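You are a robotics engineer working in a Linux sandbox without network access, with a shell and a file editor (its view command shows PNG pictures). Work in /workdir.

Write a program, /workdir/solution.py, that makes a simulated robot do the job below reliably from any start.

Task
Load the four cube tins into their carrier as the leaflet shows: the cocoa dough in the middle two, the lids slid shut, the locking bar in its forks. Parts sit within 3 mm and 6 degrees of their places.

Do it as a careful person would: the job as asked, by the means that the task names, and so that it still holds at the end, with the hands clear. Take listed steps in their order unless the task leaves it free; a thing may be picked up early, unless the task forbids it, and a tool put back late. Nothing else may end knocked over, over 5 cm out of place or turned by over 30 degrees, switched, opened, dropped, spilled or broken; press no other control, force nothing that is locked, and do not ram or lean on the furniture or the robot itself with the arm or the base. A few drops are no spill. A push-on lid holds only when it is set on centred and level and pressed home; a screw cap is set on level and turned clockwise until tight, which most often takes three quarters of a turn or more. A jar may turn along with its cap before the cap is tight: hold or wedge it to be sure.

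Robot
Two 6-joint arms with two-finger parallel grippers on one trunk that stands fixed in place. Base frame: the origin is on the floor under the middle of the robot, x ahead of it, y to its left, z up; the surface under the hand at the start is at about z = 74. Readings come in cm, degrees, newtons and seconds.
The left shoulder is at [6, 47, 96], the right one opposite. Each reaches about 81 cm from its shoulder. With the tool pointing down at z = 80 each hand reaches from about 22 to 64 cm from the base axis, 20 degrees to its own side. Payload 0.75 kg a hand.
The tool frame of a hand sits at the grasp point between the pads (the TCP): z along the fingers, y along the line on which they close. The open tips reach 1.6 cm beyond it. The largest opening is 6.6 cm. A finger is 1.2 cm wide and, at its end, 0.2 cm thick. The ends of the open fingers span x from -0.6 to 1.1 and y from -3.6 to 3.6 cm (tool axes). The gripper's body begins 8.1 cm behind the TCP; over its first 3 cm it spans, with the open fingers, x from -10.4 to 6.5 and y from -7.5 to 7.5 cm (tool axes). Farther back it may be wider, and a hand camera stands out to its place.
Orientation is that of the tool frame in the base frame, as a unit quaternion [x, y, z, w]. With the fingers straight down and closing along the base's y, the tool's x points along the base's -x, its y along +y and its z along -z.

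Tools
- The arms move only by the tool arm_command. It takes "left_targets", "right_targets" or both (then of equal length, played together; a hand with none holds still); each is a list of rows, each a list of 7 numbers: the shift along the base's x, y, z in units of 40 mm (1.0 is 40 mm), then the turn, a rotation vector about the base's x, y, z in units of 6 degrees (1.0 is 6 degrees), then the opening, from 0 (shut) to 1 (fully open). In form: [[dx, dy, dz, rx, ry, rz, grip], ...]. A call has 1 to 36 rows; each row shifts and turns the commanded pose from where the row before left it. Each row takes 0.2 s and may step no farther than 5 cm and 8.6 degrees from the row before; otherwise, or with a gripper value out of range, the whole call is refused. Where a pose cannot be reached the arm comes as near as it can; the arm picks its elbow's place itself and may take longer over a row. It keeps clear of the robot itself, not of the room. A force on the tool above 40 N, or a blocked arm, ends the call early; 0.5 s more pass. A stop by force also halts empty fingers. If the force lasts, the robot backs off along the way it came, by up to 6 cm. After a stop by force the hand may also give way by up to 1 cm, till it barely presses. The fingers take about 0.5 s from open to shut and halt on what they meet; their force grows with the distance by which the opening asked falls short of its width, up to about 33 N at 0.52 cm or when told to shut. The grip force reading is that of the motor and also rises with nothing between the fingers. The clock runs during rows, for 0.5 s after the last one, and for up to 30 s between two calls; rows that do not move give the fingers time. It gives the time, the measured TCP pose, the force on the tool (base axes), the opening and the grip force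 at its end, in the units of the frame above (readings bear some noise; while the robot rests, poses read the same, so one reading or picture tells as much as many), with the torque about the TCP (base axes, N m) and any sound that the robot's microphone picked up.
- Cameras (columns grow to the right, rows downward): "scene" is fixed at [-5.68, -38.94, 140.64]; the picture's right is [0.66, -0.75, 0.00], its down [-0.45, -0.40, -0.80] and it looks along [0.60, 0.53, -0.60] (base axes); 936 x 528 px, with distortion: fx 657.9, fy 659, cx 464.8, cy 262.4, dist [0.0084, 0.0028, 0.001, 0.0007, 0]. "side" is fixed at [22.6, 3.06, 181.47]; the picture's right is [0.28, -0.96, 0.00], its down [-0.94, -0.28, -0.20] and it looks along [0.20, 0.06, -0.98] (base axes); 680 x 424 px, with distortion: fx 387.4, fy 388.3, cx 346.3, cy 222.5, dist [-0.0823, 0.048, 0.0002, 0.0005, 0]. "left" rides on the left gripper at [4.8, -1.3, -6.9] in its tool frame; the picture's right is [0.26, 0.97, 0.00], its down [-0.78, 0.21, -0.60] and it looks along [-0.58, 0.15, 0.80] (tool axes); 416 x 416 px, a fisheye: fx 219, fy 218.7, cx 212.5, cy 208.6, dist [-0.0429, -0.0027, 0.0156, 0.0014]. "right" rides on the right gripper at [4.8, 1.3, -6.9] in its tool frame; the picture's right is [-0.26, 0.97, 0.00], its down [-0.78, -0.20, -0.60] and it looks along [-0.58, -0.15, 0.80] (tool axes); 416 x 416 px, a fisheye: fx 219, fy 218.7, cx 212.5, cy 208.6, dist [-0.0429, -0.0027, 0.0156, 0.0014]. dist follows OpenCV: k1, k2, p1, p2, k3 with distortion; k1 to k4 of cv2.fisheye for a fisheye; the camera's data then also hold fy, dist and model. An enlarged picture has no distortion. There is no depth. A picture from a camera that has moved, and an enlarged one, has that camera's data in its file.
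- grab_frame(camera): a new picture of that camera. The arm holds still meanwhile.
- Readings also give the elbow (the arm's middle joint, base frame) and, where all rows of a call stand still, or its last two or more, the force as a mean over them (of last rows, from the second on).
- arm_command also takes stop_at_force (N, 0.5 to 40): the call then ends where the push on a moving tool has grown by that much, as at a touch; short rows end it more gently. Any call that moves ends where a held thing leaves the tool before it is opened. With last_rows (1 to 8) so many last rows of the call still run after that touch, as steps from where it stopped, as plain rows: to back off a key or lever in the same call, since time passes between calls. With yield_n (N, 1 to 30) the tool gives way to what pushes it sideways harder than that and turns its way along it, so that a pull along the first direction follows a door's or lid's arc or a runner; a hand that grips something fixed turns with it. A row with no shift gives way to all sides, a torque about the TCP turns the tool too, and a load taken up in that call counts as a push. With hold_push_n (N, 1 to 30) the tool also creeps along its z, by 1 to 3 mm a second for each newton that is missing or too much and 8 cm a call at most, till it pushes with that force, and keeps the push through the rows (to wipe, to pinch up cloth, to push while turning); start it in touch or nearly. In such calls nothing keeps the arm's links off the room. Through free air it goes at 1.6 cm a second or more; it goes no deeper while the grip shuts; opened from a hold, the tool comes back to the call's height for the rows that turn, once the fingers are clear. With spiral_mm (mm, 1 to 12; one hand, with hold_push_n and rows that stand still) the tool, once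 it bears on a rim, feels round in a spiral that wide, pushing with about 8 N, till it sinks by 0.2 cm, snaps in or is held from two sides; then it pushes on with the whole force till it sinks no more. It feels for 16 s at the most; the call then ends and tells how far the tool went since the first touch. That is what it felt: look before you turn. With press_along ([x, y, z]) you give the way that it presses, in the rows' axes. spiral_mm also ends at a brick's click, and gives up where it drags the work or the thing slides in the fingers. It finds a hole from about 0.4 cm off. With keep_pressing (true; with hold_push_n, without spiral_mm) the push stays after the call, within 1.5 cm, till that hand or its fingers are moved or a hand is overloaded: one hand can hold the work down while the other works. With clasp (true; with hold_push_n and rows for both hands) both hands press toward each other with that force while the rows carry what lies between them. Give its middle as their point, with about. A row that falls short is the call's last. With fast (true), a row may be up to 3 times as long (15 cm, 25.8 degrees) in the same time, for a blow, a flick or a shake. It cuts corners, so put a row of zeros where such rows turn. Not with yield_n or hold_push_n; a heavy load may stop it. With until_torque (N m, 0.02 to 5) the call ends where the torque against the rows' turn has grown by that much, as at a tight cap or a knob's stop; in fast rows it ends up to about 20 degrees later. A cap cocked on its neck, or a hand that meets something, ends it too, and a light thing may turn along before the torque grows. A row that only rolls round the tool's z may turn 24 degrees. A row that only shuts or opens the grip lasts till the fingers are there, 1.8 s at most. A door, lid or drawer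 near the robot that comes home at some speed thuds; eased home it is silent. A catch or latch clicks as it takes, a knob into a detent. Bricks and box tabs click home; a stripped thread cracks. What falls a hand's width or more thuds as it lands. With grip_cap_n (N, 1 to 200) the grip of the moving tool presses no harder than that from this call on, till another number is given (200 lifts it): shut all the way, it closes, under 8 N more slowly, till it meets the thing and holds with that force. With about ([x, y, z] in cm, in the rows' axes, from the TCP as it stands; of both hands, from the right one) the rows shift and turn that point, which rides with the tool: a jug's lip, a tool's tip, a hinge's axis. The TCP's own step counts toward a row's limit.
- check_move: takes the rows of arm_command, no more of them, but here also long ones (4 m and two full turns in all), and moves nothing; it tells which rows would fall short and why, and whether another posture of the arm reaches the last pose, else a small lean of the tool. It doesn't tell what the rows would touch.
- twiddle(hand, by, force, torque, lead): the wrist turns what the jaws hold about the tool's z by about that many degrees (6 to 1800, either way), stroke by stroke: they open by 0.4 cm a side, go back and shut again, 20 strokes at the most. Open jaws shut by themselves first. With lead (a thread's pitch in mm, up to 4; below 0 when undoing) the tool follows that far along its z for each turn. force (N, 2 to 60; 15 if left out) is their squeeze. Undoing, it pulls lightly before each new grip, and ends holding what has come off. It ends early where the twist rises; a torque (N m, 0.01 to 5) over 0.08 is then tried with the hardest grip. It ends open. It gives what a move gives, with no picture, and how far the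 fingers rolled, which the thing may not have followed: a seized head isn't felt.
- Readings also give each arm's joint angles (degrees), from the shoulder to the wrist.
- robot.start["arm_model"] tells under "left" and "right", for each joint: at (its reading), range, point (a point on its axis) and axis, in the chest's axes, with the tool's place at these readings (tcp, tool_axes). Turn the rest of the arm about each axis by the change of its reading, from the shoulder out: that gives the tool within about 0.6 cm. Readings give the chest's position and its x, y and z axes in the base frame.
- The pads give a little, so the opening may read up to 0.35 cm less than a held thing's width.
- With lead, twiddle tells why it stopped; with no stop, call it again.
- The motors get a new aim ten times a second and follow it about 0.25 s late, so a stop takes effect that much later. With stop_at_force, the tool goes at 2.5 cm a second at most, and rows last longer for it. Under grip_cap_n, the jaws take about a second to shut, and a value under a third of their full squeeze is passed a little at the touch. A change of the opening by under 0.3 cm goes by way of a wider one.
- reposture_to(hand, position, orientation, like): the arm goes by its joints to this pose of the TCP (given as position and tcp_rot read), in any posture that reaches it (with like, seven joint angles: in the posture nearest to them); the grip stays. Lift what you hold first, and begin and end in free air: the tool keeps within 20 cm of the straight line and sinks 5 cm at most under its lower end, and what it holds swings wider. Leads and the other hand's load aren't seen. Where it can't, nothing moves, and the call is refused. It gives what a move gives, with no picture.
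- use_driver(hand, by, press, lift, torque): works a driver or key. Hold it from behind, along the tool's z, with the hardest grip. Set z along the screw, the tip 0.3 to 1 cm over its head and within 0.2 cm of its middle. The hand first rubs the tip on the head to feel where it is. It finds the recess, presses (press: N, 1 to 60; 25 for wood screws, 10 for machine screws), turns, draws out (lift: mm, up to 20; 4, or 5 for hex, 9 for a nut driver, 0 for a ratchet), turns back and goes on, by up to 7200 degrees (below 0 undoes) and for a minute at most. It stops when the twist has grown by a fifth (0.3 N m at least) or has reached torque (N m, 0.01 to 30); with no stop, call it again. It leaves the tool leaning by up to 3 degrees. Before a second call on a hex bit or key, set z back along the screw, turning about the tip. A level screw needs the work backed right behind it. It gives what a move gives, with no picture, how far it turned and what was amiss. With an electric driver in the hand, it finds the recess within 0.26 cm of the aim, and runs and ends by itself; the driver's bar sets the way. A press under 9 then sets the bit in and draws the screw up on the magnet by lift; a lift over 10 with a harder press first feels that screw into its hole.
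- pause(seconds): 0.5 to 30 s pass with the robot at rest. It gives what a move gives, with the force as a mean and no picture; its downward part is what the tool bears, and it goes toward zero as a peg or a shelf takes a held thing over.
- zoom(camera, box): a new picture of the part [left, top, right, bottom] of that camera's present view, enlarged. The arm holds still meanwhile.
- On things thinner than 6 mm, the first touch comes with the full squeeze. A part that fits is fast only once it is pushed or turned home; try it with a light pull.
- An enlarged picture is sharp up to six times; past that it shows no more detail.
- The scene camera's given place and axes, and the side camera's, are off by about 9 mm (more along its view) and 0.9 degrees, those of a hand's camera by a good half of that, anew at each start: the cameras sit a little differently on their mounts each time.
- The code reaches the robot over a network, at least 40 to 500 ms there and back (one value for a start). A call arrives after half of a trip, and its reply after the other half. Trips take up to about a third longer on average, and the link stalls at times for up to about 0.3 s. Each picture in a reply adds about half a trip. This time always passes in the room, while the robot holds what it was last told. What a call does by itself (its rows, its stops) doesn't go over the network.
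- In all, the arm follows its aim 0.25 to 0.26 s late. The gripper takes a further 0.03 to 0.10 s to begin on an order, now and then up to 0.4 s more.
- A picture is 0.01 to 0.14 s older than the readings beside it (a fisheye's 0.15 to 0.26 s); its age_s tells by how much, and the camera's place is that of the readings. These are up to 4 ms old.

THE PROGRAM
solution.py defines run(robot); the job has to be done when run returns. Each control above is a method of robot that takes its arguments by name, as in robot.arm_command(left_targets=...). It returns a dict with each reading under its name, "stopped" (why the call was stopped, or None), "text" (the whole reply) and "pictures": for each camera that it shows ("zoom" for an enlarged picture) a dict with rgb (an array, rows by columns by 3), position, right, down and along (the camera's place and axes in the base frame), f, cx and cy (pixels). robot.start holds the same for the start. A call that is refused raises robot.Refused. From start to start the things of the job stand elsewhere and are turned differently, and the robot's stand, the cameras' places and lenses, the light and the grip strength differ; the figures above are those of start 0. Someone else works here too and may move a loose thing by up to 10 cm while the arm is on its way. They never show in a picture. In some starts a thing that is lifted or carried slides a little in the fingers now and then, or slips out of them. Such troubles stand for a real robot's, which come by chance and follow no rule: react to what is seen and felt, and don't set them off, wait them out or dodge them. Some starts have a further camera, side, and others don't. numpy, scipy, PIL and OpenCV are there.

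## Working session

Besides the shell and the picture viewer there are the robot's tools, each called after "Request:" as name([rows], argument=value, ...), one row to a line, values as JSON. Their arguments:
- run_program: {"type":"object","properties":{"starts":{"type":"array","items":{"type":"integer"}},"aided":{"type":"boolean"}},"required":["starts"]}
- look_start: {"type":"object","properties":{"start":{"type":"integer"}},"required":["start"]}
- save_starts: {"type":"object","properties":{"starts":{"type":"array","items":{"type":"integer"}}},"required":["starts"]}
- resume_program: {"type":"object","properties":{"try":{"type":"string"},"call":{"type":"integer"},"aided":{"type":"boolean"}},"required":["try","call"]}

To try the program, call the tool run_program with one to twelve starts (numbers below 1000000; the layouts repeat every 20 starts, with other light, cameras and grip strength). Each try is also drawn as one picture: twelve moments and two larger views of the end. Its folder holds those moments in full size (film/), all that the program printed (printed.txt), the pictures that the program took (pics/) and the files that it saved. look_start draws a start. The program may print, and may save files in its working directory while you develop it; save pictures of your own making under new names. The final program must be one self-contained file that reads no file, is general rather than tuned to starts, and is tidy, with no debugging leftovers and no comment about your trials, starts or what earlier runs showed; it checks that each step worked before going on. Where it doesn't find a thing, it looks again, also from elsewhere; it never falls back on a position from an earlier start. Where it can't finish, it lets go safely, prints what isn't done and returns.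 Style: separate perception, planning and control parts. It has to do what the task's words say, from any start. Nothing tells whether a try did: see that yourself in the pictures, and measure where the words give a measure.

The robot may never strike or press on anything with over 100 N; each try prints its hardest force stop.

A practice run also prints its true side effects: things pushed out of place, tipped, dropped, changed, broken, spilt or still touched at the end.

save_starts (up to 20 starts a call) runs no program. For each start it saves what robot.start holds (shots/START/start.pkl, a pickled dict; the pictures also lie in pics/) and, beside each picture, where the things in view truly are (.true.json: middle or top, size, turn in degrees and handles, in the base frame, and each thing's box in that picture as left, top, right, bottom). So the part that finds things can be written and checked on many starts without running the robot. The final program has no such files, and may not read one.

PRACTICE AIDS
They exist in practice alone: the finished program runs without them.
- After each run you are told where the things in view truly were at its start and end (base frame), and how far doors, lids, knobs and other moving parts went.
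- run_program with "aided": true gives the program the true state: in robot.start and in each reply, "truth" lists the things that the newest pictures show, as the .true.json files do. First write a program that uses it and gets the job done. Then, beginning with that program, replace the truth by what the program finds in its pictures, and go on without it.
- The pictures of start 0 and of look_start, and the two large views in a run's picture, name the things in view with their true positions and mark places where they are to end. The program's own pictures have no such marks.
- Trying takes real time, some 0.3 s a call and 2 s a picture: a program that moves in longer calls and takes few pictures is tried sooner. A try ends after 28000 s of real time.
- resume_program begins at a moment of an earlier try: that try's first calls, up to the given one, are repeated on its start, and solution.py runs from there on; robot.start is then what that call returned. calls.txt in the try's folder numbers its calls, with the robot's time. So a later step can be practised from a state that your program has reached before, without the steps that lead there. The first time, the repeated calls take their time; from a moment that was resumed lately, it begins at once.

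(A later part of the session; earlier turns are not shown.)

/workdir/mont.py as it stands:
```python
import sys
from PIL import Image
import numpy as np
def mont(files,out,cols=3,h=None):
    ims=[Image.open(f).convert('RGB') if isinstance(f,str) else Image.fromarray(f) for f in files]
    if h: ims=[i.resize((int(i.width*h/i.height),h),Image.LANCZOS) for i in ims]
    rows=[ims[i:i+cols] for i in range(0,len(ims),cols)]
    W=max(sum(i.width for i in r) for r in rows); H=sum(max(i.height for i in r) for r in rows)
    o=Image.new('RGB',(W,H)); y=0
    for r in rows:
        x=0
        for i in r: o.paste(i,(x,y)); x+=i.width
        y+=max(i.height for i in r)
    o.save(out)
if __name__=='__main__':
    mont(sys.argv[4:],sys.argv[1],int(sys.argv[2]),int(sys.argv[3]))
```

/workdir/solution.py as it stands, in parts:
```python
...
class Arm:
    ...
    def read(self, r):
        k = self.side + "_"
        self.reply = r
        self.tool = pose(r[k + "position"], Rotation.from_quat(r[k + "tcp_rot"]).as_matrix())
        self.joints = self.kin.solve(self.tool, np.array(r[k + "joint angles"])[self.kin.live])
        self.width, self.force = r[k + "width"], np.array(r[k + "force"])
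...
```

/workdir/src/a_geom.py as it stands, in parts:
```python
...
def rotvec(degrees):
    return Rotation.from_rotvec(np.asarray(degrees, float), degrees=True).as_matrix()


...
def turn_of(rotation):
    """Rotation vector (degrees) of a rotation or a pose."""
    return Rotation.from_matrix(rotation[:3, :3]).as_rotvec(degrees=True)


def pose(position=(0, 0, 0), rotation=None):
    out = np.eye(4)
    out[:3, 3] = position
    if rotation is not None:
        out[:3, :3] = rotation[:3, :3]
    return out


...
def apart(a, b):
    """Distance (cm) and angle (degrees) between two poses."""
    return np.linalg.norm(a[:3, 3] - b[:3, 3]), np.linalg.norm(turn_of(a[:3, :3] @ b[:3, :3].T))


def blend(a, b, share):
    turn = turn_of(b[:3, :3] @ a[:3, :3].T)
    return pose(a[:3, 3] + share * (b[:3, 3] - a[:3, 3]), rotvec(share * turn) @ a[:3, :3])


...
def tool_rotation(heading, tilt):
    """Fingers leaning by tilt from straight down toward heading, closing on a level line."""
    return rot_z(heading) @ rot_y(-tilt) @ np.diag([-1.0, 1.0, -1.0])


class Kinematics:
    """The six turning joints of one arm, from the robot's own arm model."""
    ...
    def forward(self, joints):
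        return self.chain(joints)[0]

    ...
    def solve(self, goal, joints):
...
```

```bash
cd /workdir; cat > src/d1_arm.py <<'E'


# ============================================================================
# Control: one arm, steered through its joints' friction
# ============================================================================

class Setback(Exception):
    """A step did not work out; it may be tried again."""


class Arm:
    """Moves a hand to true poses.

    reading is the pose that the motors report, tool the true one as far as the cameras have shown it.
    A joint rests anywhere within a band round its aim, so each aim is led by half of that band.
    """

    FULL_WIDTH = 6.6
    BAND = np.array([0.2, 1.6, 1.1, 0.0, 0.0, 0.0])

    def __init__(self, robot, side):
        start = robot.start
        self.robot, self.side = robot, side
        self.kinematics = Kinematics(start["arm_model"][side], pose(start["chest position"], np.array(start["chest axes"]).T))
        self.error = np.zeros(6)
        self._read(start)
        self.command = self.reading.copy()
        self.opening = self.FULL_WIDTH
        self.band = self.BAND.copy()
        self.lead = np.zeros(6)
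        self.sag = np.zeros(6)

    def _read(self, reply):
        key = self.side + "_"
        self.reply = reply
        self.reading = pose(reply[key + "position"], Rotation.from_quat(reply[key + "tcp_rot"]).as_matrix())
        self.joints = self.kinematics.solve(self.reading, np.array(reply[key + "joint angles"])[self.kinematics.live])
        self.width = reply[key + "width"]
        self.force = np.array(reply[key + "force"])

    @property
    def tool(self):
        return offset(self.reading, self.error)

    def _play(self, aims, **options):
        """Send the aims as rows; tells why they were cut short, if they were."""
        rows, last = [], self.command
        for aim in aims:
            distance, angle = apart(aim, last)
            count = int(max(distance / 4.5, angle / 8)) + 1
            rows += [[*(difference(aim, last) / count / [4, 4, 4, 6, 6, 6]), self.opening / self.FULL_WIDTH]] * count
            last = aim
        for first in range(0, len(rows), 36):
            self._read(self.robot.arm_command(**{self.side + "_targets": np.array(rows[first:first + 36]).tolist()}, **options))
            if self.reply["stopped"]:
                self.command = offset(self.reading, -self.sag)
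                self.lead[:] = 0
                return self.reply["stopped"]
        self.command = last
        return None

    def move(self, *goals, pace=2.5, free=True, **options):
        """Go in straight lines through the goals, pace cm a row. Only moves in free air teach the friction."""
        aims, last, joints, lead = [], self.reading, self.joints, self.lead
        for goal in goals:
            goal = offset(goal, -self.error)
            distance, angle = apart(goal, last)
            count = int(max(distance / pace, angle / min(7.0, 4 * pace))) + 1
            for step in range(1, count + 1):
                wanted = self.kinematics.solve(blend(last, goal, step / count), joints)
                lead = np.clip(lead + (wanted - joints) / 0.04, -1, 1)
                joints = wanted
                aims.append(offset(self.kinematics.forward(joints + lead * self.band / 2), -self.sag))
            last = goal
        before = self.joints
        stopped = self._play(aims, **options)
        if not stopped:
            if free:
                self._learn(before, joints, lead)
            self.lead = lead
        return stopped

    def _learn(self, before, wanted, lead):
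        """A joint that turned back shows how wide its band is; the rest of the miss is sag."""
        short = (wanted - self.joints) * np.sign(lead)
        stuck = (np.abs(self.joints - before) < 0.06) & (np.abs(wanted - before) > 0.1)
        if np.abs(wanted - before).max() < 6:
            turned_back = lead * self.lead < -0.8
            self.band = np.clip(self.band + 0.7 * turned_back * short + 0.1 * stuck, 0.4 * self.BAND, 1.8 * self.BAND)
        self.sag = difference(self.kinematics.forward(self.joints + lead * self.band / 2), self.command)

    def settle(self, goal, within=0.08, tries=4, pace=1.0):
        for _ in range(tries):
            stopped = self.move(goal, pace=pace)
            distance, angle = apart(self.tool, goal)
            if stopped or (distance < within and angle < 0.4 + 3 * within):
                return stopped
        return None

    def grip(self, opening, **options):
        self.opening = float(np.clip(opening, 0, self.FULL_WIDTH))
        self._play([self.command], **options)
E
python3 - <<'E'
s=open('/workdir/src/a_geom.py').read()
s=s.replace('''def blend(a, b, share):
    turn = turn_of(b[:3, :3] @ a[:3, :3].T)
    return pose(a[:3, 3] + share * (b[:3, 3] - a[:3, 3]), rotvec(share * turn) @ a[:3, :3])
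''','''def difference(a, b):
    """The shift and the turn about its own origin that take pose b to pose a."""
    return np.r_[a[:3, 3] - b[:3, 3], turn_of(a[:3, :3] @ b[:3, :3].T)]


def offset(frame, change):
    return pose(frame[:3, 3] + change[:3], rotvec(change[3:]) @ frame[:3, :3])


def blend(a, b, share):
    return offset(a, share * difference(b, a))
''')
open('/workdir/src/a_geom.py','w').write(s)
E
cat > exp4.py <<'E'

def run(robot):
    np.set_printoptions(precision=2,suppress=True,linewidth=200,floatmode='fixed',sign=' ')
    L=Arm(robot,'left'); rng=np.random.default_rng(0); f=open('log.txt','w')
    for P,th in(([52,25,90],25),([61,7,88],45)):
        T0=pose(P,tool_rotation(0,th)); E=[]
        for k in range(9):
            G=offset(T0,rng.normal(size=6)*(1 if k<5 else .25)); e=[]
            for i in range(4):
                q0=L.joints; L.move(G,pace=2.5 if k==0 else 1); d=difference(L.tool,G); e.append(np.linalg.norm(d[:3]))
                print(k,i,d,'want',(L.kinematics.solve(G,L.joints)-q0),'miss',L.joints-L.kinematics.solve(G,L.joints),L.band[:3],L.lead[:3],file=f)
            E.append(e)
        print(np.array(E).T)
E
cat src/a_geom.py src/d1_arm.py exp4.py > solution.py
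```

```text
(no output)
```

Request:
run_program(starts=[1])

```text
start 1: the program ran to its end; ended at 68 s after 72 calls; force stops 0; side effects: none; picture: runs/007_start1/film.png
truly, at the start (base frame, cm): tin carrier middle [58.7, 17.1, 77.2], turned -93.0 degrees; cube tin middle [40.3, 35.2, 76.7], turned -90.0 degrees; frozen plain dough roll middle [42.8, 25.5, 76.4], turned -90.0 degrees; sliding lid middle [42.9, -5.3, 75.4], turned -99.0 degrees; cube tin middle [34.1, 43.2, 76.7], turned -86.0 degrees; frozen cocoa dough roll middle [42.7, 11.5, 76.4], turned -20.0 degrees; sliding lid middle [33.4, -7.4, 75.4], turned -86.0 degrees; cube tin middle [59.2, 39.2, 76.7], turned -90.0 degrees; frozen cocoa dough roll middle [42.7, 4.5, 76.4], turned 50.0 degrees; sliding lid middle [54.0, -6.4, 75.4], turned -81.0 degrees; cube tin middle [47.9, 43.5, 76.7], turned -99.0 degrees; frozen plain dough roll middle [42.8, 18.5, 76.4], turned 120.0 degrees; sliding lid middle [65.7, -15.6, 75.4], turned -86.0 degrees; locking bar middle [69.1, 15.2, 74.8], turned -85.0 degrees; dough tray middle [42.8, 15.0, 74.4], turned -90.0 degrees; valve cage middle [46.5, -28.5, 75.5], turned -90.0 degrees
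truly, at the end (base frame, cm): tin carrier middle [58.7, 17.1, 77.2], turned -93.0 degrees; cube tin middle [40.3, 35.2, 76.7], turned -90.0 degrees; frozen plain dough roll middle [42.8, 25.5, 76.4], turned -90.0 degrees; sliding lid middle [42.9, -5.3, 75.4], turned -99.0 degrees; cube tin middle [34.1, 43.2, 76.7], turned -86.0 degrees; frozen cocoa dough roll middle [42.7, 11.5, 76.4], turned -20.0 degrees; sliding lid middle [33.4, -7.4, 75.4], turned -86.0 degrees; cube tin middle [59.2, 39.2, 76.7], turned -90.0 degrees; frozen cocoa dough roll middle [42.7, 4.5, 76.4], turned 50.0 degrees; sliding lid middle [54.0, -6.4, 75.4], turned -81.0 degrees; cube tin middle [47.9, 43.5, 76.7], turned -99.0 degrees; frozen plain dough roll middle [42.8, 18.5, 76.4], turned 120.0 degrees; sliding lid middle [65.7, -15.6, 75.4], turned -86.0 degrees; locking bar middle [69.1, 15.2, 74.8], turned -85.0 degrees; leaflet middle [83.0, 12.2, 87.3], turned -87.0 degrees; dough tray middle [42.8, 15.0, 74.4], turned -90.0 degrees
[[ 1.04  0.19  0.46  0.22  0.33  0.31  0.16  0.11  0.28]
 [ 0.66  0.15  0.36  0.08  0.34  0.07  0.24  0.07  0.21]
 [ 0.38  0.14  0.13  0.03  0.20  0.29  0.09  0.07  0.07]
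 [ 0.23  0.17  0.30  0.06  0.19  0.11  0.21  0.43  0.14]]
[[ 1.00  0.25  0.20  0.18  0.32  0.19  0.11  0.49  0.28]
 [ 0.25  0.18  0.17  0.17  0.37  0.11  0.40  0.63  0.17]
 [ 0.17  0.15  0.05  0.17  0.33  0.22  0.33  0.19  0.27]
 [ 0.17  0.12  0.13  0.32  0.76  0.18  0.54  0.47  1.11]]
```

```bash
cd /workdir; tail -28 runs/007_start1/log.txt
```

```text
2 0 [-0.00  0.20 -0.01  0.17  0.14  0.33] want [-3.22 -1.06  4.23 -0.32 -5.05  1.19] miss [-0.08 -0.10  0.16 -0.07  0.28  0.14] [ 0.33  2.18  1.20] [-1.00 -1.00  1.00]
2 1 [ 0.13  0.02  0.12 -0.40 -0.48  0.23] want [ 0.08  0.11 -0.16  0.07 -0.28 -0.14] miss [-0.05 -0.11  0.22 -0.53 -0.47  0.81] [ 0.36  2.35  1.35] [ 0.92  1.00 -1.00]
2 2 [ 0.04  0.03  0.02  0.03 -0.23 -0.22] want [ 0.05  0.11 -0.22  0.53  0.47 -0.81] miss [-0.04 -0.18  0.42 -0.30 -0.45  0.10] [ 0.36  2.35  1.35] [ 1.00  1.00 -1.00]
2 3 [-0.05 -0.09 -0.07 -0.02  0.38 -0.12] want [ 0.04  0.18 -0.42  0.30  0.45 -0.10] miss [ 0.01  0.20 -0.43  0.63  0.30 -0.58] [ 0.36  2.35  1.35] [ 1.00  1.00 -1.00]
3 0 [-0.16 -0.08 -0.01 -0.11 -0.14 -0.16] want [ 2.11  2.56 -6.91 -0.64  4.95 -0.56] miss [ 0.15 -0.48  1.02 -0.34 -0.58  0.54] [ 0.36  2.35  1.35] [ 1.00  1.00 -1.00]
3 1 [ 0.06  0.10  0.13 -0.04 -0.13  0.24] want [-0.15  0.48 -1.02  0.34  0.57 -0.54] miss [-0.05 -0.10  0.01 -0.17  0.10  0.22] [ 0.33  2.35  1.35] [-1.00  1.00 -1.00]
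3 2 [ 0.17 -0.01 -0.02 -0.01  0.02 -0.12] want [ 0.05  0.10 -0.02  0.17 -0.10 -0.22] miss [-0.13  0.43 -0.80  0.31  0.14 -0.54] [ 0.33  2.35  1.35] [ 0.23  1.00 -1.00]
3 3 [-0.07  0.20 -0.24  0.37  0.49  0.16] want [ 0.13 -0.43  0.80 -0.31 -0.14  0.54] miss [-0.08 -0.00  0.24  0.22  0.33 -0.22] [ 0.36  2.35  1.19] [ 1.00 -1.00  1.00]
4 0 [-0.15 -0.01  0.28  0.22  0.09  0.30] want [-1.47 -7.09 16.59 -4.06 -9.49  4.44] miss [ 0.20 -0.23 -0.17  0.09  0.79 -0.05] [ 0.36  2.35  1.19] [-1.00 -1.00  1.00]
4 1 [-0.08  0.04 -0.36 -0.14 -0.06 -0.34] want [-0.20  0.23  0.17 -0.09 -0.79  0.05] miss [-0.06 -0.14  1.02 -0.46 -1.02  0.55] [ 0.36  2.45  1.19] [-1.00  1.00  1.00]
4 2 [ 0.23 -0.13  0.20 -0.18 -0.31 -0.24] want [ 0.06  0.14 -1.02  0.46  1.02 -0.55] miss [-0.09  0.25 -0.73  0.14 -0.10 -0.43] [ 0.36  2.45  0.68] [ 0.40  1.00 -1.00]
4 3 [ 0.10 -0.04  0.75 -0.42 -0.41  0.04] want [ 0.09 -0.25  0.73 -0.14  0.10  0.43] miss [-0.04 -0.56 -0.20  0.16  0.12 -0.18] [ 0.36  2.05  0.82] [ 1.00 -1.00  1.00]
5 0 [-0.13  0.03 -0.14  0.12  0.01  0.01] want [ 2.08  4.52 -7.48  0.51  5.64 -0.26] miss [ 0.09 -0.18  0.61 -0.31 -0.18  0.40] [ 0.36  2.05  0.82] [ 1.00  1.00 -1.00]
5 1 [ 0.03  0.06 -0.09  0.01  0.01 -0.03] want [-0.09  0.18 -0.61  0.31  0.18 -0.40] miss [-0.07 -0.02  0.20 -0.05 -0.19  0.04] [ 0.31  2.05  0.82] [-1.00  1.00 -1.00]
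5 2 [ 0.19  0.09 -0.06 -0.01  0.01  0.33] want [ 0.07  0.02 -0.20  0.05  0.19 -0.04] miss [-0.15  0.42 -0.71  0.11  0.33 -0.08] [ 0.31  2.05  0.82] [ 0.78  1.00 -1.00]
5 3 [-0.08 -0.12  0.11  0.22  0.16  0.05] want [ 0.15 -0.42  0.71 -0.11 -0.33  0.08] miss [ 0.16  0.20 -0.69  0.28  0.72 -0.44] [ 0.31  2.19  1.40] [ 1.00 -1.00  1.00]
6 0 [-0.11 -0.01  0.01  0.05 -0.09  0.06] want [-0.67 -0.25  1.16  0.26 -1.68  0.18] miss [ 0.12 -0.18  0.37 -0.31 -0.04  0.39] [ 0.36  2.19  1.40] [-1.00 -1.00  1.00]
6 1 [ 0.14 -0.02  0.37 -0.56 -0.24  0.05] want [-0.12  0.18 -0.38  0.32  0.04 -0.40] miss [-0.13 -0.25 -0.12  0.19 -0.23  0.04] [ 0.36  2.37  1.31] [-1.00  1.00 -1.00]
6 2 [ 0.00  0.08 -0.32  0.18  0.38 -0.26] want [ 0.13  0.25  0.12 -0.19  0.23 -0.04] miss [-0.14  0.17  0.12  0.37 -0.19 -0.51] [ 0.36  2.37  1.23] [ 1.00  1.00  1.00]
6 3 [ 0.06 -0.21  0.49 -0.41 -0.50 -0.01] want [ 0.14 -0.17 -0.12 -0.37  0.19  0.51] miss [ 0.12 -0.15 -0.42 -0.14  0.02  0.19] [ 0.36  2.26  0.94] [ 1.00 -1.00 -1.00]
7 0 [ 0.20 -0.07 -0.44  0.11 -0.15  0.03] want [ 0.15  1.62 -2.03  0.73  0.81 -0.75] miss [-0.04  0.94 -0.89 -0.25 -0.04  0.10] [ 0.36  1.61  0.94] [ 1.00  1.00 -1.00]
7 1 [-0.07  0.01 -0.62  0.52  0.83 -0.06] want [ 0.04 -0.94  0.89  0.25  0.04 -0.10] miss [-0.02  0.83 -0.81  0.76  0.64 -0.89] [ 0.36  2.19  1.50] [ 1.00 -1.00  1.00]
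7 2 [-0.11 -0.02  0.16  0.01 -0.26 -0.02] want [ 0.02 -0.83  0.81 -0.76 -0.64  0.89] miss [ 0.14 -0.40  0.60 -0.47 -0.19  0.48] [ 0.36  2.19  1.50] [ 1.00 -1.00  1.00]
7 3 [ 0.17 -0.18  0.40 -0.37 -0.41 -0.30] want [-0.14  0.40 -0.60  0.47  0.19 -0.48] miss [-0.03 -0.00 -0.57  0.13 -0.19 -0.34] [ 0.34  2.19  1.10] [-1.00  1.00 -1.00]
8 0 [-0.01  0.23 -0.17  0.04  0.41  0.22] want [ 0.22 -0.43  0.48 -0.25  0.53  0.20] miss [-0.18 -0.11  0.35  0.31  0.05 -0.08] [ 0.36  2.11  0.86] [ 1.00 -1.00  1.00]
8 1 [-0.06  0.04 -0.16 -0.13  0.00  0.03] want [ 0.18  0.11 -0.35 -0.31 -0.05  0.08] miss [-0.00 -0.16  0.62 -0.21 -0.42  0.48] [ 0.36  2.33  1.29] [ 1.00  1.00 -1.00]
8 2 [ 0.05 -0.13  0.23 -0.19 -0.21 -0.12] want [ 0.00  0.16 -0.62  0.21  0.42 -0.47] miss [ 0.04  0.01 -0.36  0.06  0.01 -0.13] [ 0.36  2.33  1.29] [ 1.00  1.00 -1.00]
8 3 [-0.30  0.40 -0.99  1.02  0.66  0.26] want [-0.04 -0.00  0.36 -0.06 -0.00  0.13] miss [ 0.03  0.09  1.44 -0.59 -0.04  0.63] [ 0.36  2.33  0.44] [ 0.01  0.85  1.00]
```

```bash
cd /workdir; cat > exp5.py <<'E'

import pickle
def run(robot):
    np.set_printoptions(precision=2,suppress=True,linewidth=200,floatmode='fixed',sign=' ')
    L=Arm(robot,'left'); K=L.kinematics; log=[]
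    L.command=pose(L.reading[:3,3]+[0,0,.3],tool_rotation(0,0))
    T0=pose([58,16,88],tool_rotation(0,35))
    L._play([T0]); q0=K.solve(T0,L.joints)
    def rec(tag,dq):
        log.append((tag,dq,L.joints-q0,np.array(L.reply['left_joint angles'])[K.live]-q0,difference(L.reading,T0),L.force))
    def dith():
        L._play([K.forward(q0+a*(-1)**i*np.array([.6,1,-1,.5,.5,.5])) for i,a in enumerate(np.linspace(2.,0,12))]); rec('d',np.zeros(6))
    for j,st in((0,.08),(1,.15),(2,.15),(3,.15),(4,.15)):
        dith()
        for k in list(range(0,12))+list(range(12,-12,-1))+[-12,-12,-12]:
            dq=np.eye(6)[j]*k*st; L._play([K.forward(q0+dq)]); rec(j,dq)
    pickle.dump(log,open('log.pkl','wb'))
E
cat src/a_geom.py src/d1_arm.py exp5.py > solution.py
cat >> dev.py <<'E'
def plot(series,out,w=1500,h=260):
    rows=[]
    cols=[(0,0,0),(220,0,0),(0,150,0),(0,0,255),(200,120,0),(160,0,160),(0,160,160)]
    for title,S in series:
        im=np.full((h,w,3),255,np.uint8); lo=min(np.min(s) for s in S); hi=max(np.max(s) for s in S)+1e-6
        Y=lambda v:(h-8-(np.asarray(v)-lo)/(hi-lo)*(h-16)).astype(int)
        st=0.5 if hi-lo<8 else 5
        for g in np.arange(np.ceil(lo/st)*st,hi,st): cv2.line(im,(0,int(Y(g))),(w,int(Y(g))),(220,220,220)); cv2.putText(im,f'{g:.1f}',(0,int(Y(g))),0,.35,(0,0,0))
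        for s,c in zip(S,cols):
            P=np.c_[np.linspace(30,w-5,len(s)).astype(int),Y(s)]; cv2.polylines(im,[P.astype(np.int32)],False,c,1,cv2.LINE_AA)
            for p in P: cv2.circle(im,tuple(map(int,p)),1,c,-1)
        cv2.putText(im,title,(40,14),0,.5,(0,0,0)); im[-1]=0; rows.append(im)
    Image.fromarray(np.vstack(rows)).save(out)
E
```

```text
(no output)
```

Request:
run_program(starts=[1])

```text
start 1: the program ran to its end; ended at 178 s after 201 calls; force stops 0; side effects: none; picture: runs/008_start1/film.png
truly, at the start (base frame, cm): tin carrier middle [58.7, 17.1, 77.2], turned -93.0 degrees; cube tin middle [40.3, 35.2, 76.7], turned -90.0 degrees; frozen plain dough roll middle [42.8, 25.5, 76.4], turned -90.0 degrees; sliding lid middle [42.9, -5.3, 75.4], turned -99.0 degrees; cube tin middle [34.1, 43.2, 76.7], turned -86.0 degrees; frozen cocoa dough roll middle [42.7, 11.5, 76.4], turned -20.0 degrees; sliding lid middle [33.4, -7.4, 75.4], turned -86.0 degrees; cube tin middle [59.2, 39.2, 76.7], turned -90.0 degrees; frozen cocoa dough roll middle [42.7, 4.5, 76.4], turned 50.0 degrees; sliding lid middle [54.0, -6.4, 75.4], turned -81.0 degrees; cube tin middle [47.9, 43.5, 76.7], turned -99.0 degrees; frozen plain dough roll middle [42.8, 18.5, 76.4], turned 120.0 degrees; sliding lid middle [65.7, -15.6, 75.4], turned -86.0 degrees; locking bar middle [69.1, 15.2, 74.8], turned -85.0 degrees; dough tray middle [42.8, 15.0, 74.4], turned -90.0 degrees; valve cage middle [46.5, -28.5, 75.5], turned -90.0 degrees
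truly, at the end (base frame, cm): tin carrier middle [53.3, 16.6, 77.2], turned -92.0 degrees; cube tin middle [40.3, 35.2, 76.7], turned -90.0 degrees; frozen plain dough roll middle [42.8, 25.5, 76.4], turned -90.0 degrees; sliding lid middle [42.9, -5.3, 75.4], turned -99.0 degrees; cube tin middle [34.1, 43.2, 76.7], turned -86.0 degrees; frozen cocoa dough roll middle [42.7, 11.5, 76.4], turned -20.0 degrees; sliding lid middle [33.4, -7.4, 75.4], turned -86.0 degrees; cube tin middle [59.2, 39.2, 76.7], turned -90.0 degrees; frozen cocoa dough roll middle [42.7, 4.5, 76.4], turned 50.0 degrees; sliding lid middle [54.0, -6.4, 75.4], turned -81.0 degrees; cube tin middle [47.9, 43.5, 76.7], turned -99.0 degrees; frozen plain dough roll middle [42.8, 18.5, 76.4], turned 120.0 degrees; sliding lid middle [65.7, -15.6, 75.4], turned -86.0 degrees; locking bar middle [69.1, 15.2, 74.8], turned -85.0 degrees; dough tray middle [42.8, 15.0, 74.4], turned -90.0 degrees; leaflet middle [83.0, 12.2, 87.3], turned -87.0 degrees
```

```bash
cd /workdir; python3 - <<'E'
from dev import *
L=pickle.load(open('runs/008_start1/log.pkl','rb'))
C,Q,R=[np.array([l[k] for l in L]) for k in(1,2,3)]
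plot([(f'J{j+1}',[C[:,j],Q[:,j],R[:,j]]) for j in range(6)],'pics/m.png',h=190)
E
```

```text
(no output)
```

View /workdir/pics/m.png

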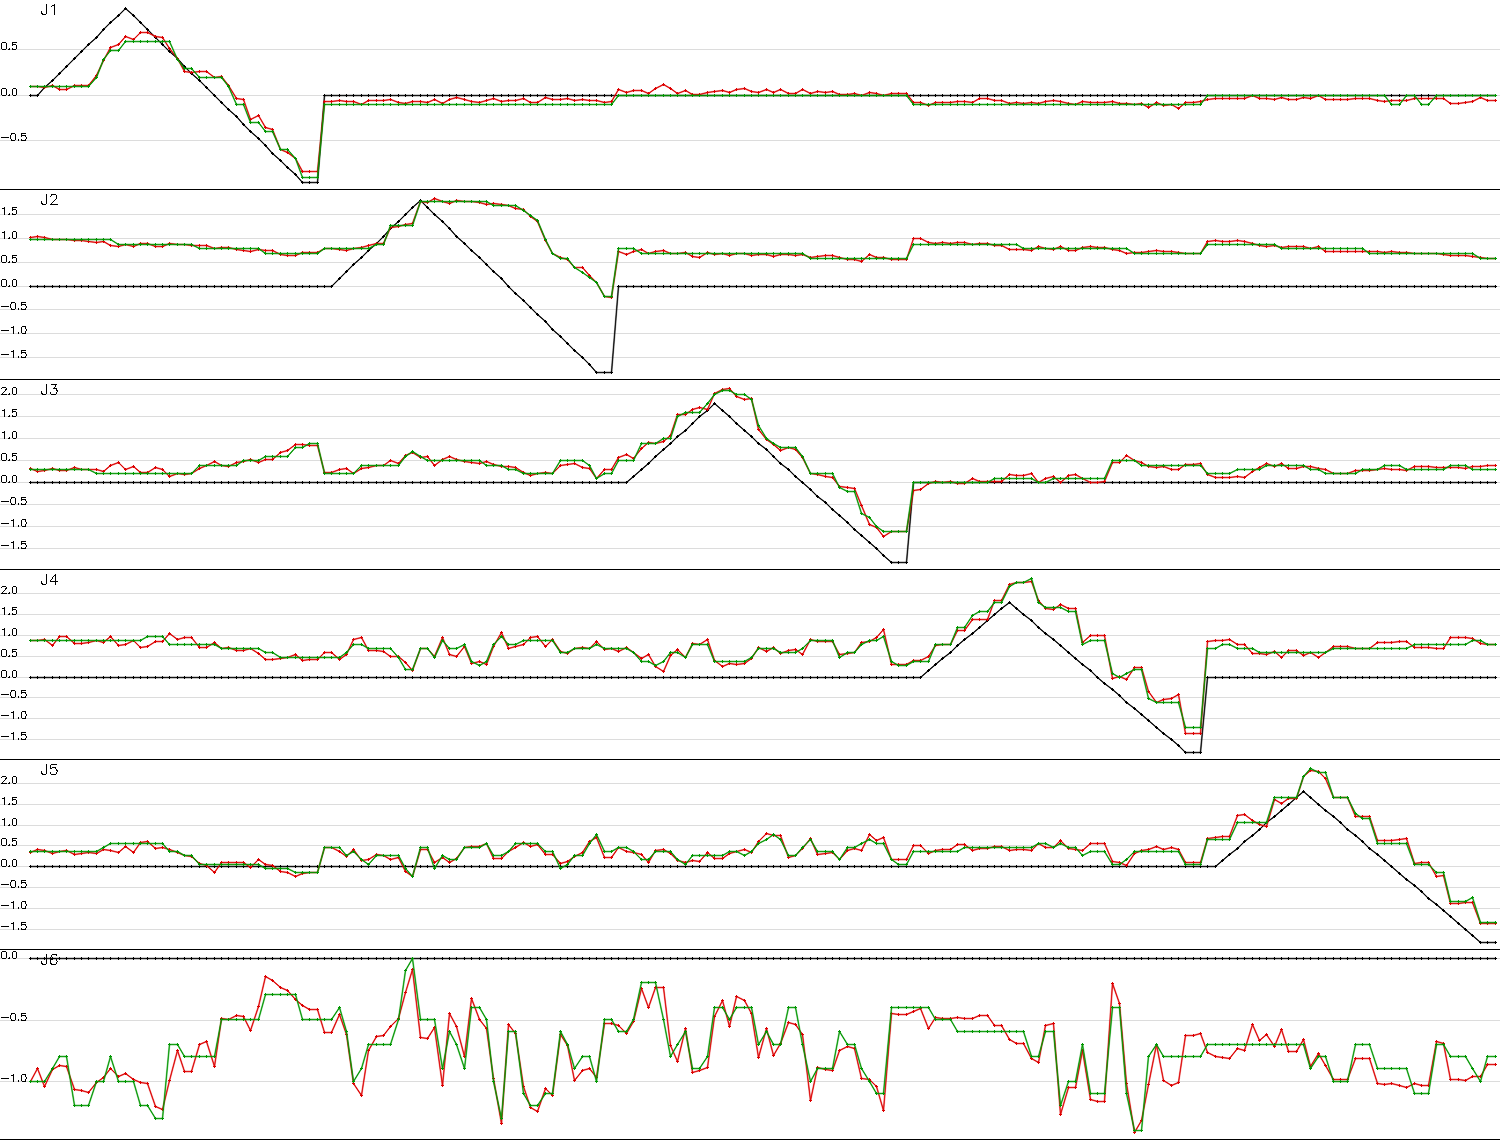

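```bash
cd /workdir && ls -la . src runs && cat src/a_geom.py
```

```text
.:
total 140
drwxr-xr-x  7 agent agent  4096 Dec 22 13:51 .
drwxr-xr-x 22 root  root   4096 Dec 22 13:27 ..
-rw-r--r--  1 agent agent  2166 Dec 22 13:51 dev.py
-rw-r--r--  1 agent agent  1539 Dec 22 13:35 exp1.py
-rw-r--r--  1 agent agent  1784 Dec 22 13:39 exp2.py
-rw-r--r--  1 agent agent  2182 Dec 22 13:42 exp3.py
-rw-r--r--  1 agent agent   729 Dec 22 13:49 exp4.py
-rw-r--r--  1 agent agent   881 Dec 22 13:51 exp5.py
-rw-r--r--  1 agent agent   680 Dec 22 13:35 mont.py
drwxr-xr-x  2 agent agent  4096 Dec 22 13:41 pics
drwxr-xr-x 12 agent agent  4096 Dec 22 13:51 runs
-rw-r--r--  1 agent agent  2848 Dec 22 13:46 shapefit.py
drwxr-xr-x 22 agent agent  4096 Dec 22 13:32 shots
-rw-r--r--  1 agent agent 13297 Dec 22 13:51 solution.py
drwxr-xr-x  2 agent agent  4096 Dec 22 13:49 src
drwxr-xr-x  3 agent agent  4096 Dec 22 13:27 start0
-rw-r--r--  1 agent agent 26009 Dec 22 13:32 t1.out
-rw-r--r--  1 agent agent   872 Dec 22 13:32 t1.py
-rw-r--r--  1 agent agent   935 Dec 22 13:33 t2.py
-rw-r--r--  1 agent agent   318 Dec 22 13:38 t3.py
-rw-r--r--  1 agent agent   951 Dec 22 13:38 t4.py
-rw-r--r--  1 agent agent  1574 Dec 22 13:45 t5.py
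-rw-r--r--  1 agent agent  1061 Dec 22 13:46 t6.py
-rw-r--r--  1 agent agent  2076 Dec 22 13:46 t7.py
-rw-r--r--  1 agent agent  2862 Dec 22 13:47 t8.py
-rw-r--r--  1 agent agent  1153 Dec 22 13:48 t9.py

runs:
total 48
drwxr-xr-x 12 agent agent 4096 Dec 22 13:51 .
drwxr-xr-x  7 agent agent 4096 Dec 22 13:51 ..
drwxr-xr-x  4 agent agent 4096 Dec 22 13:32 002_start0
drwxr-xr-x  4 agent agent 4096 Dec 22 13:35 003_start0
drwxr-xr-x  4 agent agent 4096 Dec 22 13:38 004_start0
drwxr-xr-x  4 agent agent 4096 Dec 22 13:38 004_start1
drwxr-xr-x  4 agent agent 4096 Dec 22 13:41 005_start0
drwxr-xr-x  4 agent agent 4096 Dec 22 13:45 006_start0
drwxr-xr-x  4 agent agent 4096 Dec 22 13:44 006_start1
drwxr-xr-x  4 agent agent 4096 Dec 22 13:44 006_start4
drwxr-xr-x  4 agent agent 4096 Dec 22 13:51 007_start1
drwxr-xr-x  4 agent agent 4096 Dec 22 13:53 008_start1

src:
total 44
drwxr-xr-x 2 agent agent 4096 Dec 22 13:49 .
drwxr-xr-x 7 agent agent 4096 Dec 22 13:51 ..
-rw-r--r-- 1 agent agent 7869 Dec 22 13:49 a_geom.py
-rw-r--r-- 1 agent agent 8436 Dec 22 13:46 b1_shape.py
-rw-r--r-- 1 agent agent 3534 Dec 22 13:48 b2_parts.py
-rw-r--r-- 1 agent agent 1927 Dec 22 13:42 c_arm0.py
-rw-r--r-- 1 agent agent 4547 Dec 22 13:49 d1_arm.py
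import itertools

import cv2
import numpy as np
from scipy import ndimage
from scipy.spatial import ConvexHull
from scipy.spatial.transform import Rotation


# ============================================================================
# Geometry: rigid poses (4 x 4, cm), cameras, arm kinematics
# ============================================================================

def rotvec(degrees):
    return Rotation.from_rotvec(np.asarray(degrees, float), degrees=True).as_matrix()


def rot_x(angle):
    return rotvec([angle, 0, 0])


def rot_y(angle):
    return rotvec([0, angle, 0])


def rot_z(angle):
    return rotvec([0, 0, angle])


def turn_of(rotation):
    """Rotation vector (degrees) of a rotation or a pose."""
    return Rotation.from_matrix(rotation[:3, :3]).as_rotvec(degrees=True)


def pose(position=(0, 0, 0), rotation=None):
    out = np.eye(4)
    out[:3, 3] = position
    if rotation is not None:
        out[:3, :3] = rotation[:3, :3]
    return out


def inverse(frame):
    return pose(-frame[:3, :3].T @ frame[:3, 3], frame[:3, :3].T)


def apply(frame, points):
    return np.asarray(points, float) @ frame[:3, :3].T + frame[:3, 3]


def shifted(frame, shift):
    return pose(frame[:3, 3] + shift, frame)


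def raised(frame, height):
    return shifted(frame, [0, 0, height])


def yaw_of(frame):
    return np.degrees(np.arctan2(frame[1, 0] - frame[0, 1], frame[0, 0] + frame[1, 1]))


def lean_of(frame):
    return np.degrees(np.arccos(np.clip(frame[2, 2], -1, 1)))


def wrap(angle, period=360.0):
    return (angle + period / 2) % period - period / 2


def apart(a, b):
    """Distance (cm) and angle (degrees) between two poses."""
    return np.linalg.norm(a[:3, 3] - b[:3, 3]), np.linalg.norm(turn_of(a[:3, :3] @ b[:3, :3].T))


def difference(a, b):
    """The shift and the turn about its own origin that take pose b to pose a."""
    return np.r_[a[:3, 3] - b[:3, 3], turn_of(a[:3, :3] @ b[:3, :3].T)]


def offset(frame, change):
    return pose(frame[:3, 3] + change[:3], rotvec(change[3:]) @ frame[:3, :3])


def blend(a, b, share):
    return offset(a, share * difference(b, a))


def unit(vectors):
    vectors = np.asarray(vectors, float)
    return vectors / np.maximum(np.linalg.norm(vectors, axis=-1, keepdims=True), 1e-12)


def tool_rotation(heading, tilt):
    """Fingers leaning by tilt from straight down toward heading, closing on a level line."""
    return rot_z(heading) @ rot_y(-tilt) @ np.diag([-1.0, 1.0, -1.0])


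class Kinematics:
    """The six turning joints of one arm, from the robot's own arm model."""

    def __init__(self, model, chest):
        live = [i for i, axis in enumerate(model["axis"]) if np.linalg.norm(axis) > 0.5]
        self.live = live
        self.at = np.array(model["at"], float)[live]
        self.limits = np.array(model["range"], float)[live]
        self.points = apply(chest, np.array(model["point"], float)[live])
        self.axes = unit(np.array(model["axis"], float)[live] @ chest[:3, :3].T)
        axes = Rotation.from_matrix(np.array(model["tool_axes"], float).T).as_matrix()
        self.home = chest @ pose(model["tcp"], axes)
        self.shoulder = self.points[1]
        self.span = np.linalg.norm(self.points[2] - self.points[1]) + np.linalg.norm(self.points[4] - self.points[2])
        self.hand_length = np.linalg.norm(self.home[:3, 3] - self.points[4])

    def chain(self, joints):
        """Tool pose, and each joint's point and axis."""
        turns = rotvec(self.axes * (joints - self.at)[:, None])
        frame, points, axes = np.eye(4), [], []
        for turn, point, axis in zip(turns, self.points, self.axes):
            points.append(apply(frame, point))
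            axes.append(frame[:3, :3] @ axis)
            frame = frame @ pose(point - turn @ point, turn)
        return frame @ self.home, np.array(points), np.array(axes)

    def forward(self, joints):
        return self.chain(joints)[0]

    def jacobian(self, joints):
        """Tool shift (cm) and turn (degrees) for a degree of each joint."""
        tool, points, axes = self.chain(joints)
        return tool, np.vstack([np.radians(np.cross(axes, tool[:3, 3] - points)).T, axes.T])

    def solve(self, goal, joints):
        joints = np.array(joints, float)
        for _ in range(60):
            tool, jacobian = self.jacobian(joints)
            miss = np.r_[goal[:3, 3] - tool[:3, 3], turn_of(goal[:3, :3] @ tool[:3, :3].T)]
            if np.abs(miss).max() < 1e-3:
                break
            step = np.linalg.solve(jacobian.T @ jacobian + 1e-5 * np.eye(6), jacobian.T @ miss)
            joints = np.clip(joints + step * min(1.0, 15 / np.abs(step).max()), *self.limits.T)
        return joints

    def spare_reach(self, goal):
        """How much farther (cm) the wrist could get from the shoulder."""
        wrist = goal[:3, 3] - self.hand_length * goal[:3, 2]
        return self.span - np.linalg.norm(wrist - self.shoulder)


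class View:
    """One picture with its lens; frame is the camera's pose as the robot reports it."""

    def __init__(self, picture):
        self.rgb = np.asarray(picture["rgb"])
        self.height, self.width = self.rgb.shape[:2]
        axes = np.array([picture["right"], picture["down"], picture["along"]], float).T
        self.frame = pose(picture["position"], Rotation.from_matrix(axes).as_matrix())
        self.focal = np.array([picture["f"], picture.get("fy", picture["f"])], float)
        self.centre = np.array([picture["cx"], picture["cy"]], float)
        self.dist = None if picture.get("dist") is None else np.array(picture["dist"], float)
        self.fisheye = picture.get("model") == "fisheye"
        self.tones = np.log(cv2.GaussianBlur(self.rgb.astype(np.float32), (0, 0), 0.7) + 60)

    def shows(self, pixels, border=4):
        inside = ((pixels > border) & (pixels < [self.width - border - 1, self.height - border - 1])).all(-1)
        return inside & (np.linalg.norm((pixels - self.centre) / self.focal, axis=-1) < 1.03) if self.fisheye else inside

    @staticmethod
    def sample(image, pixels):
        return cv2.remap(image, pixels.astype(np.float32), None, cv2.INTER_LINEAR, borderMode=cv2.BORDER_REPLICATE)

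    def _bend(self, theta):
        return theta * np.polyval(np.r_[self.dist[::-1], 1.0], theta ** 2)

    def _distort(self, xy):
        k1, k2, p1, p2, k3 = self.dist
        x, y = xy[..., 0], xy[..., 1]
        r2 = np.minimum(x * x + y * y, 2.0)
        gain = 1 + r2 * (k1 + r2 * (k2 + r2 * k3))
        return np.stack([x * gain + 2 * p1 * x * y + p2 * (r2 + 2 * x * x),
                         y * gain + 2 * p2 * x * y + p1 * (r2 + 2 * y * y)], -1)

    def project(self, points):
        """Pixels of points given in the camera's frame."""
        points = np.asarray(points, float)
        if self.fisheye:
            radius = np.maximum(np.hypot(points[..., :1], points[..., 1:2]), 1e-9)
            xy = points[..., :2] / radius * self._bend(np.minimum(np.arctan2(radius, points[..., 2:]), 1.5))
        else:
            xy = points[..., :2] / np.maximum(points[..., 2:], 0.05)
            if self.dist is not None:
                xy = self._distort(xy)
        return xy * self.focal + self.centre

    def rays(self, pixels):
        """Unit rays of pixels, in the camera's frame."""
        seen = (np.asarray(pixels, float) - self.centre) / self.focal
        if self.fisheye:
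            bent = np.maximum(np.linalg.norm(seen, axis=-1, keepdims=True), 1e-9)
            grid = np.linspace(0, 1.5, 600)
            theta = np.interp(bent, self._bend(grid), grid)
            return np.concatenate([seen / bent * np.sin(theta), np.cos(theta)], -1)
        xy = seen
        if self.dist is not None:
            for _ in range(8):
                xy = xy + seen - self._distort(xy)
        return unit(np.concatenate([xy, np.ones_like(xy[..., :1])], -1))
```

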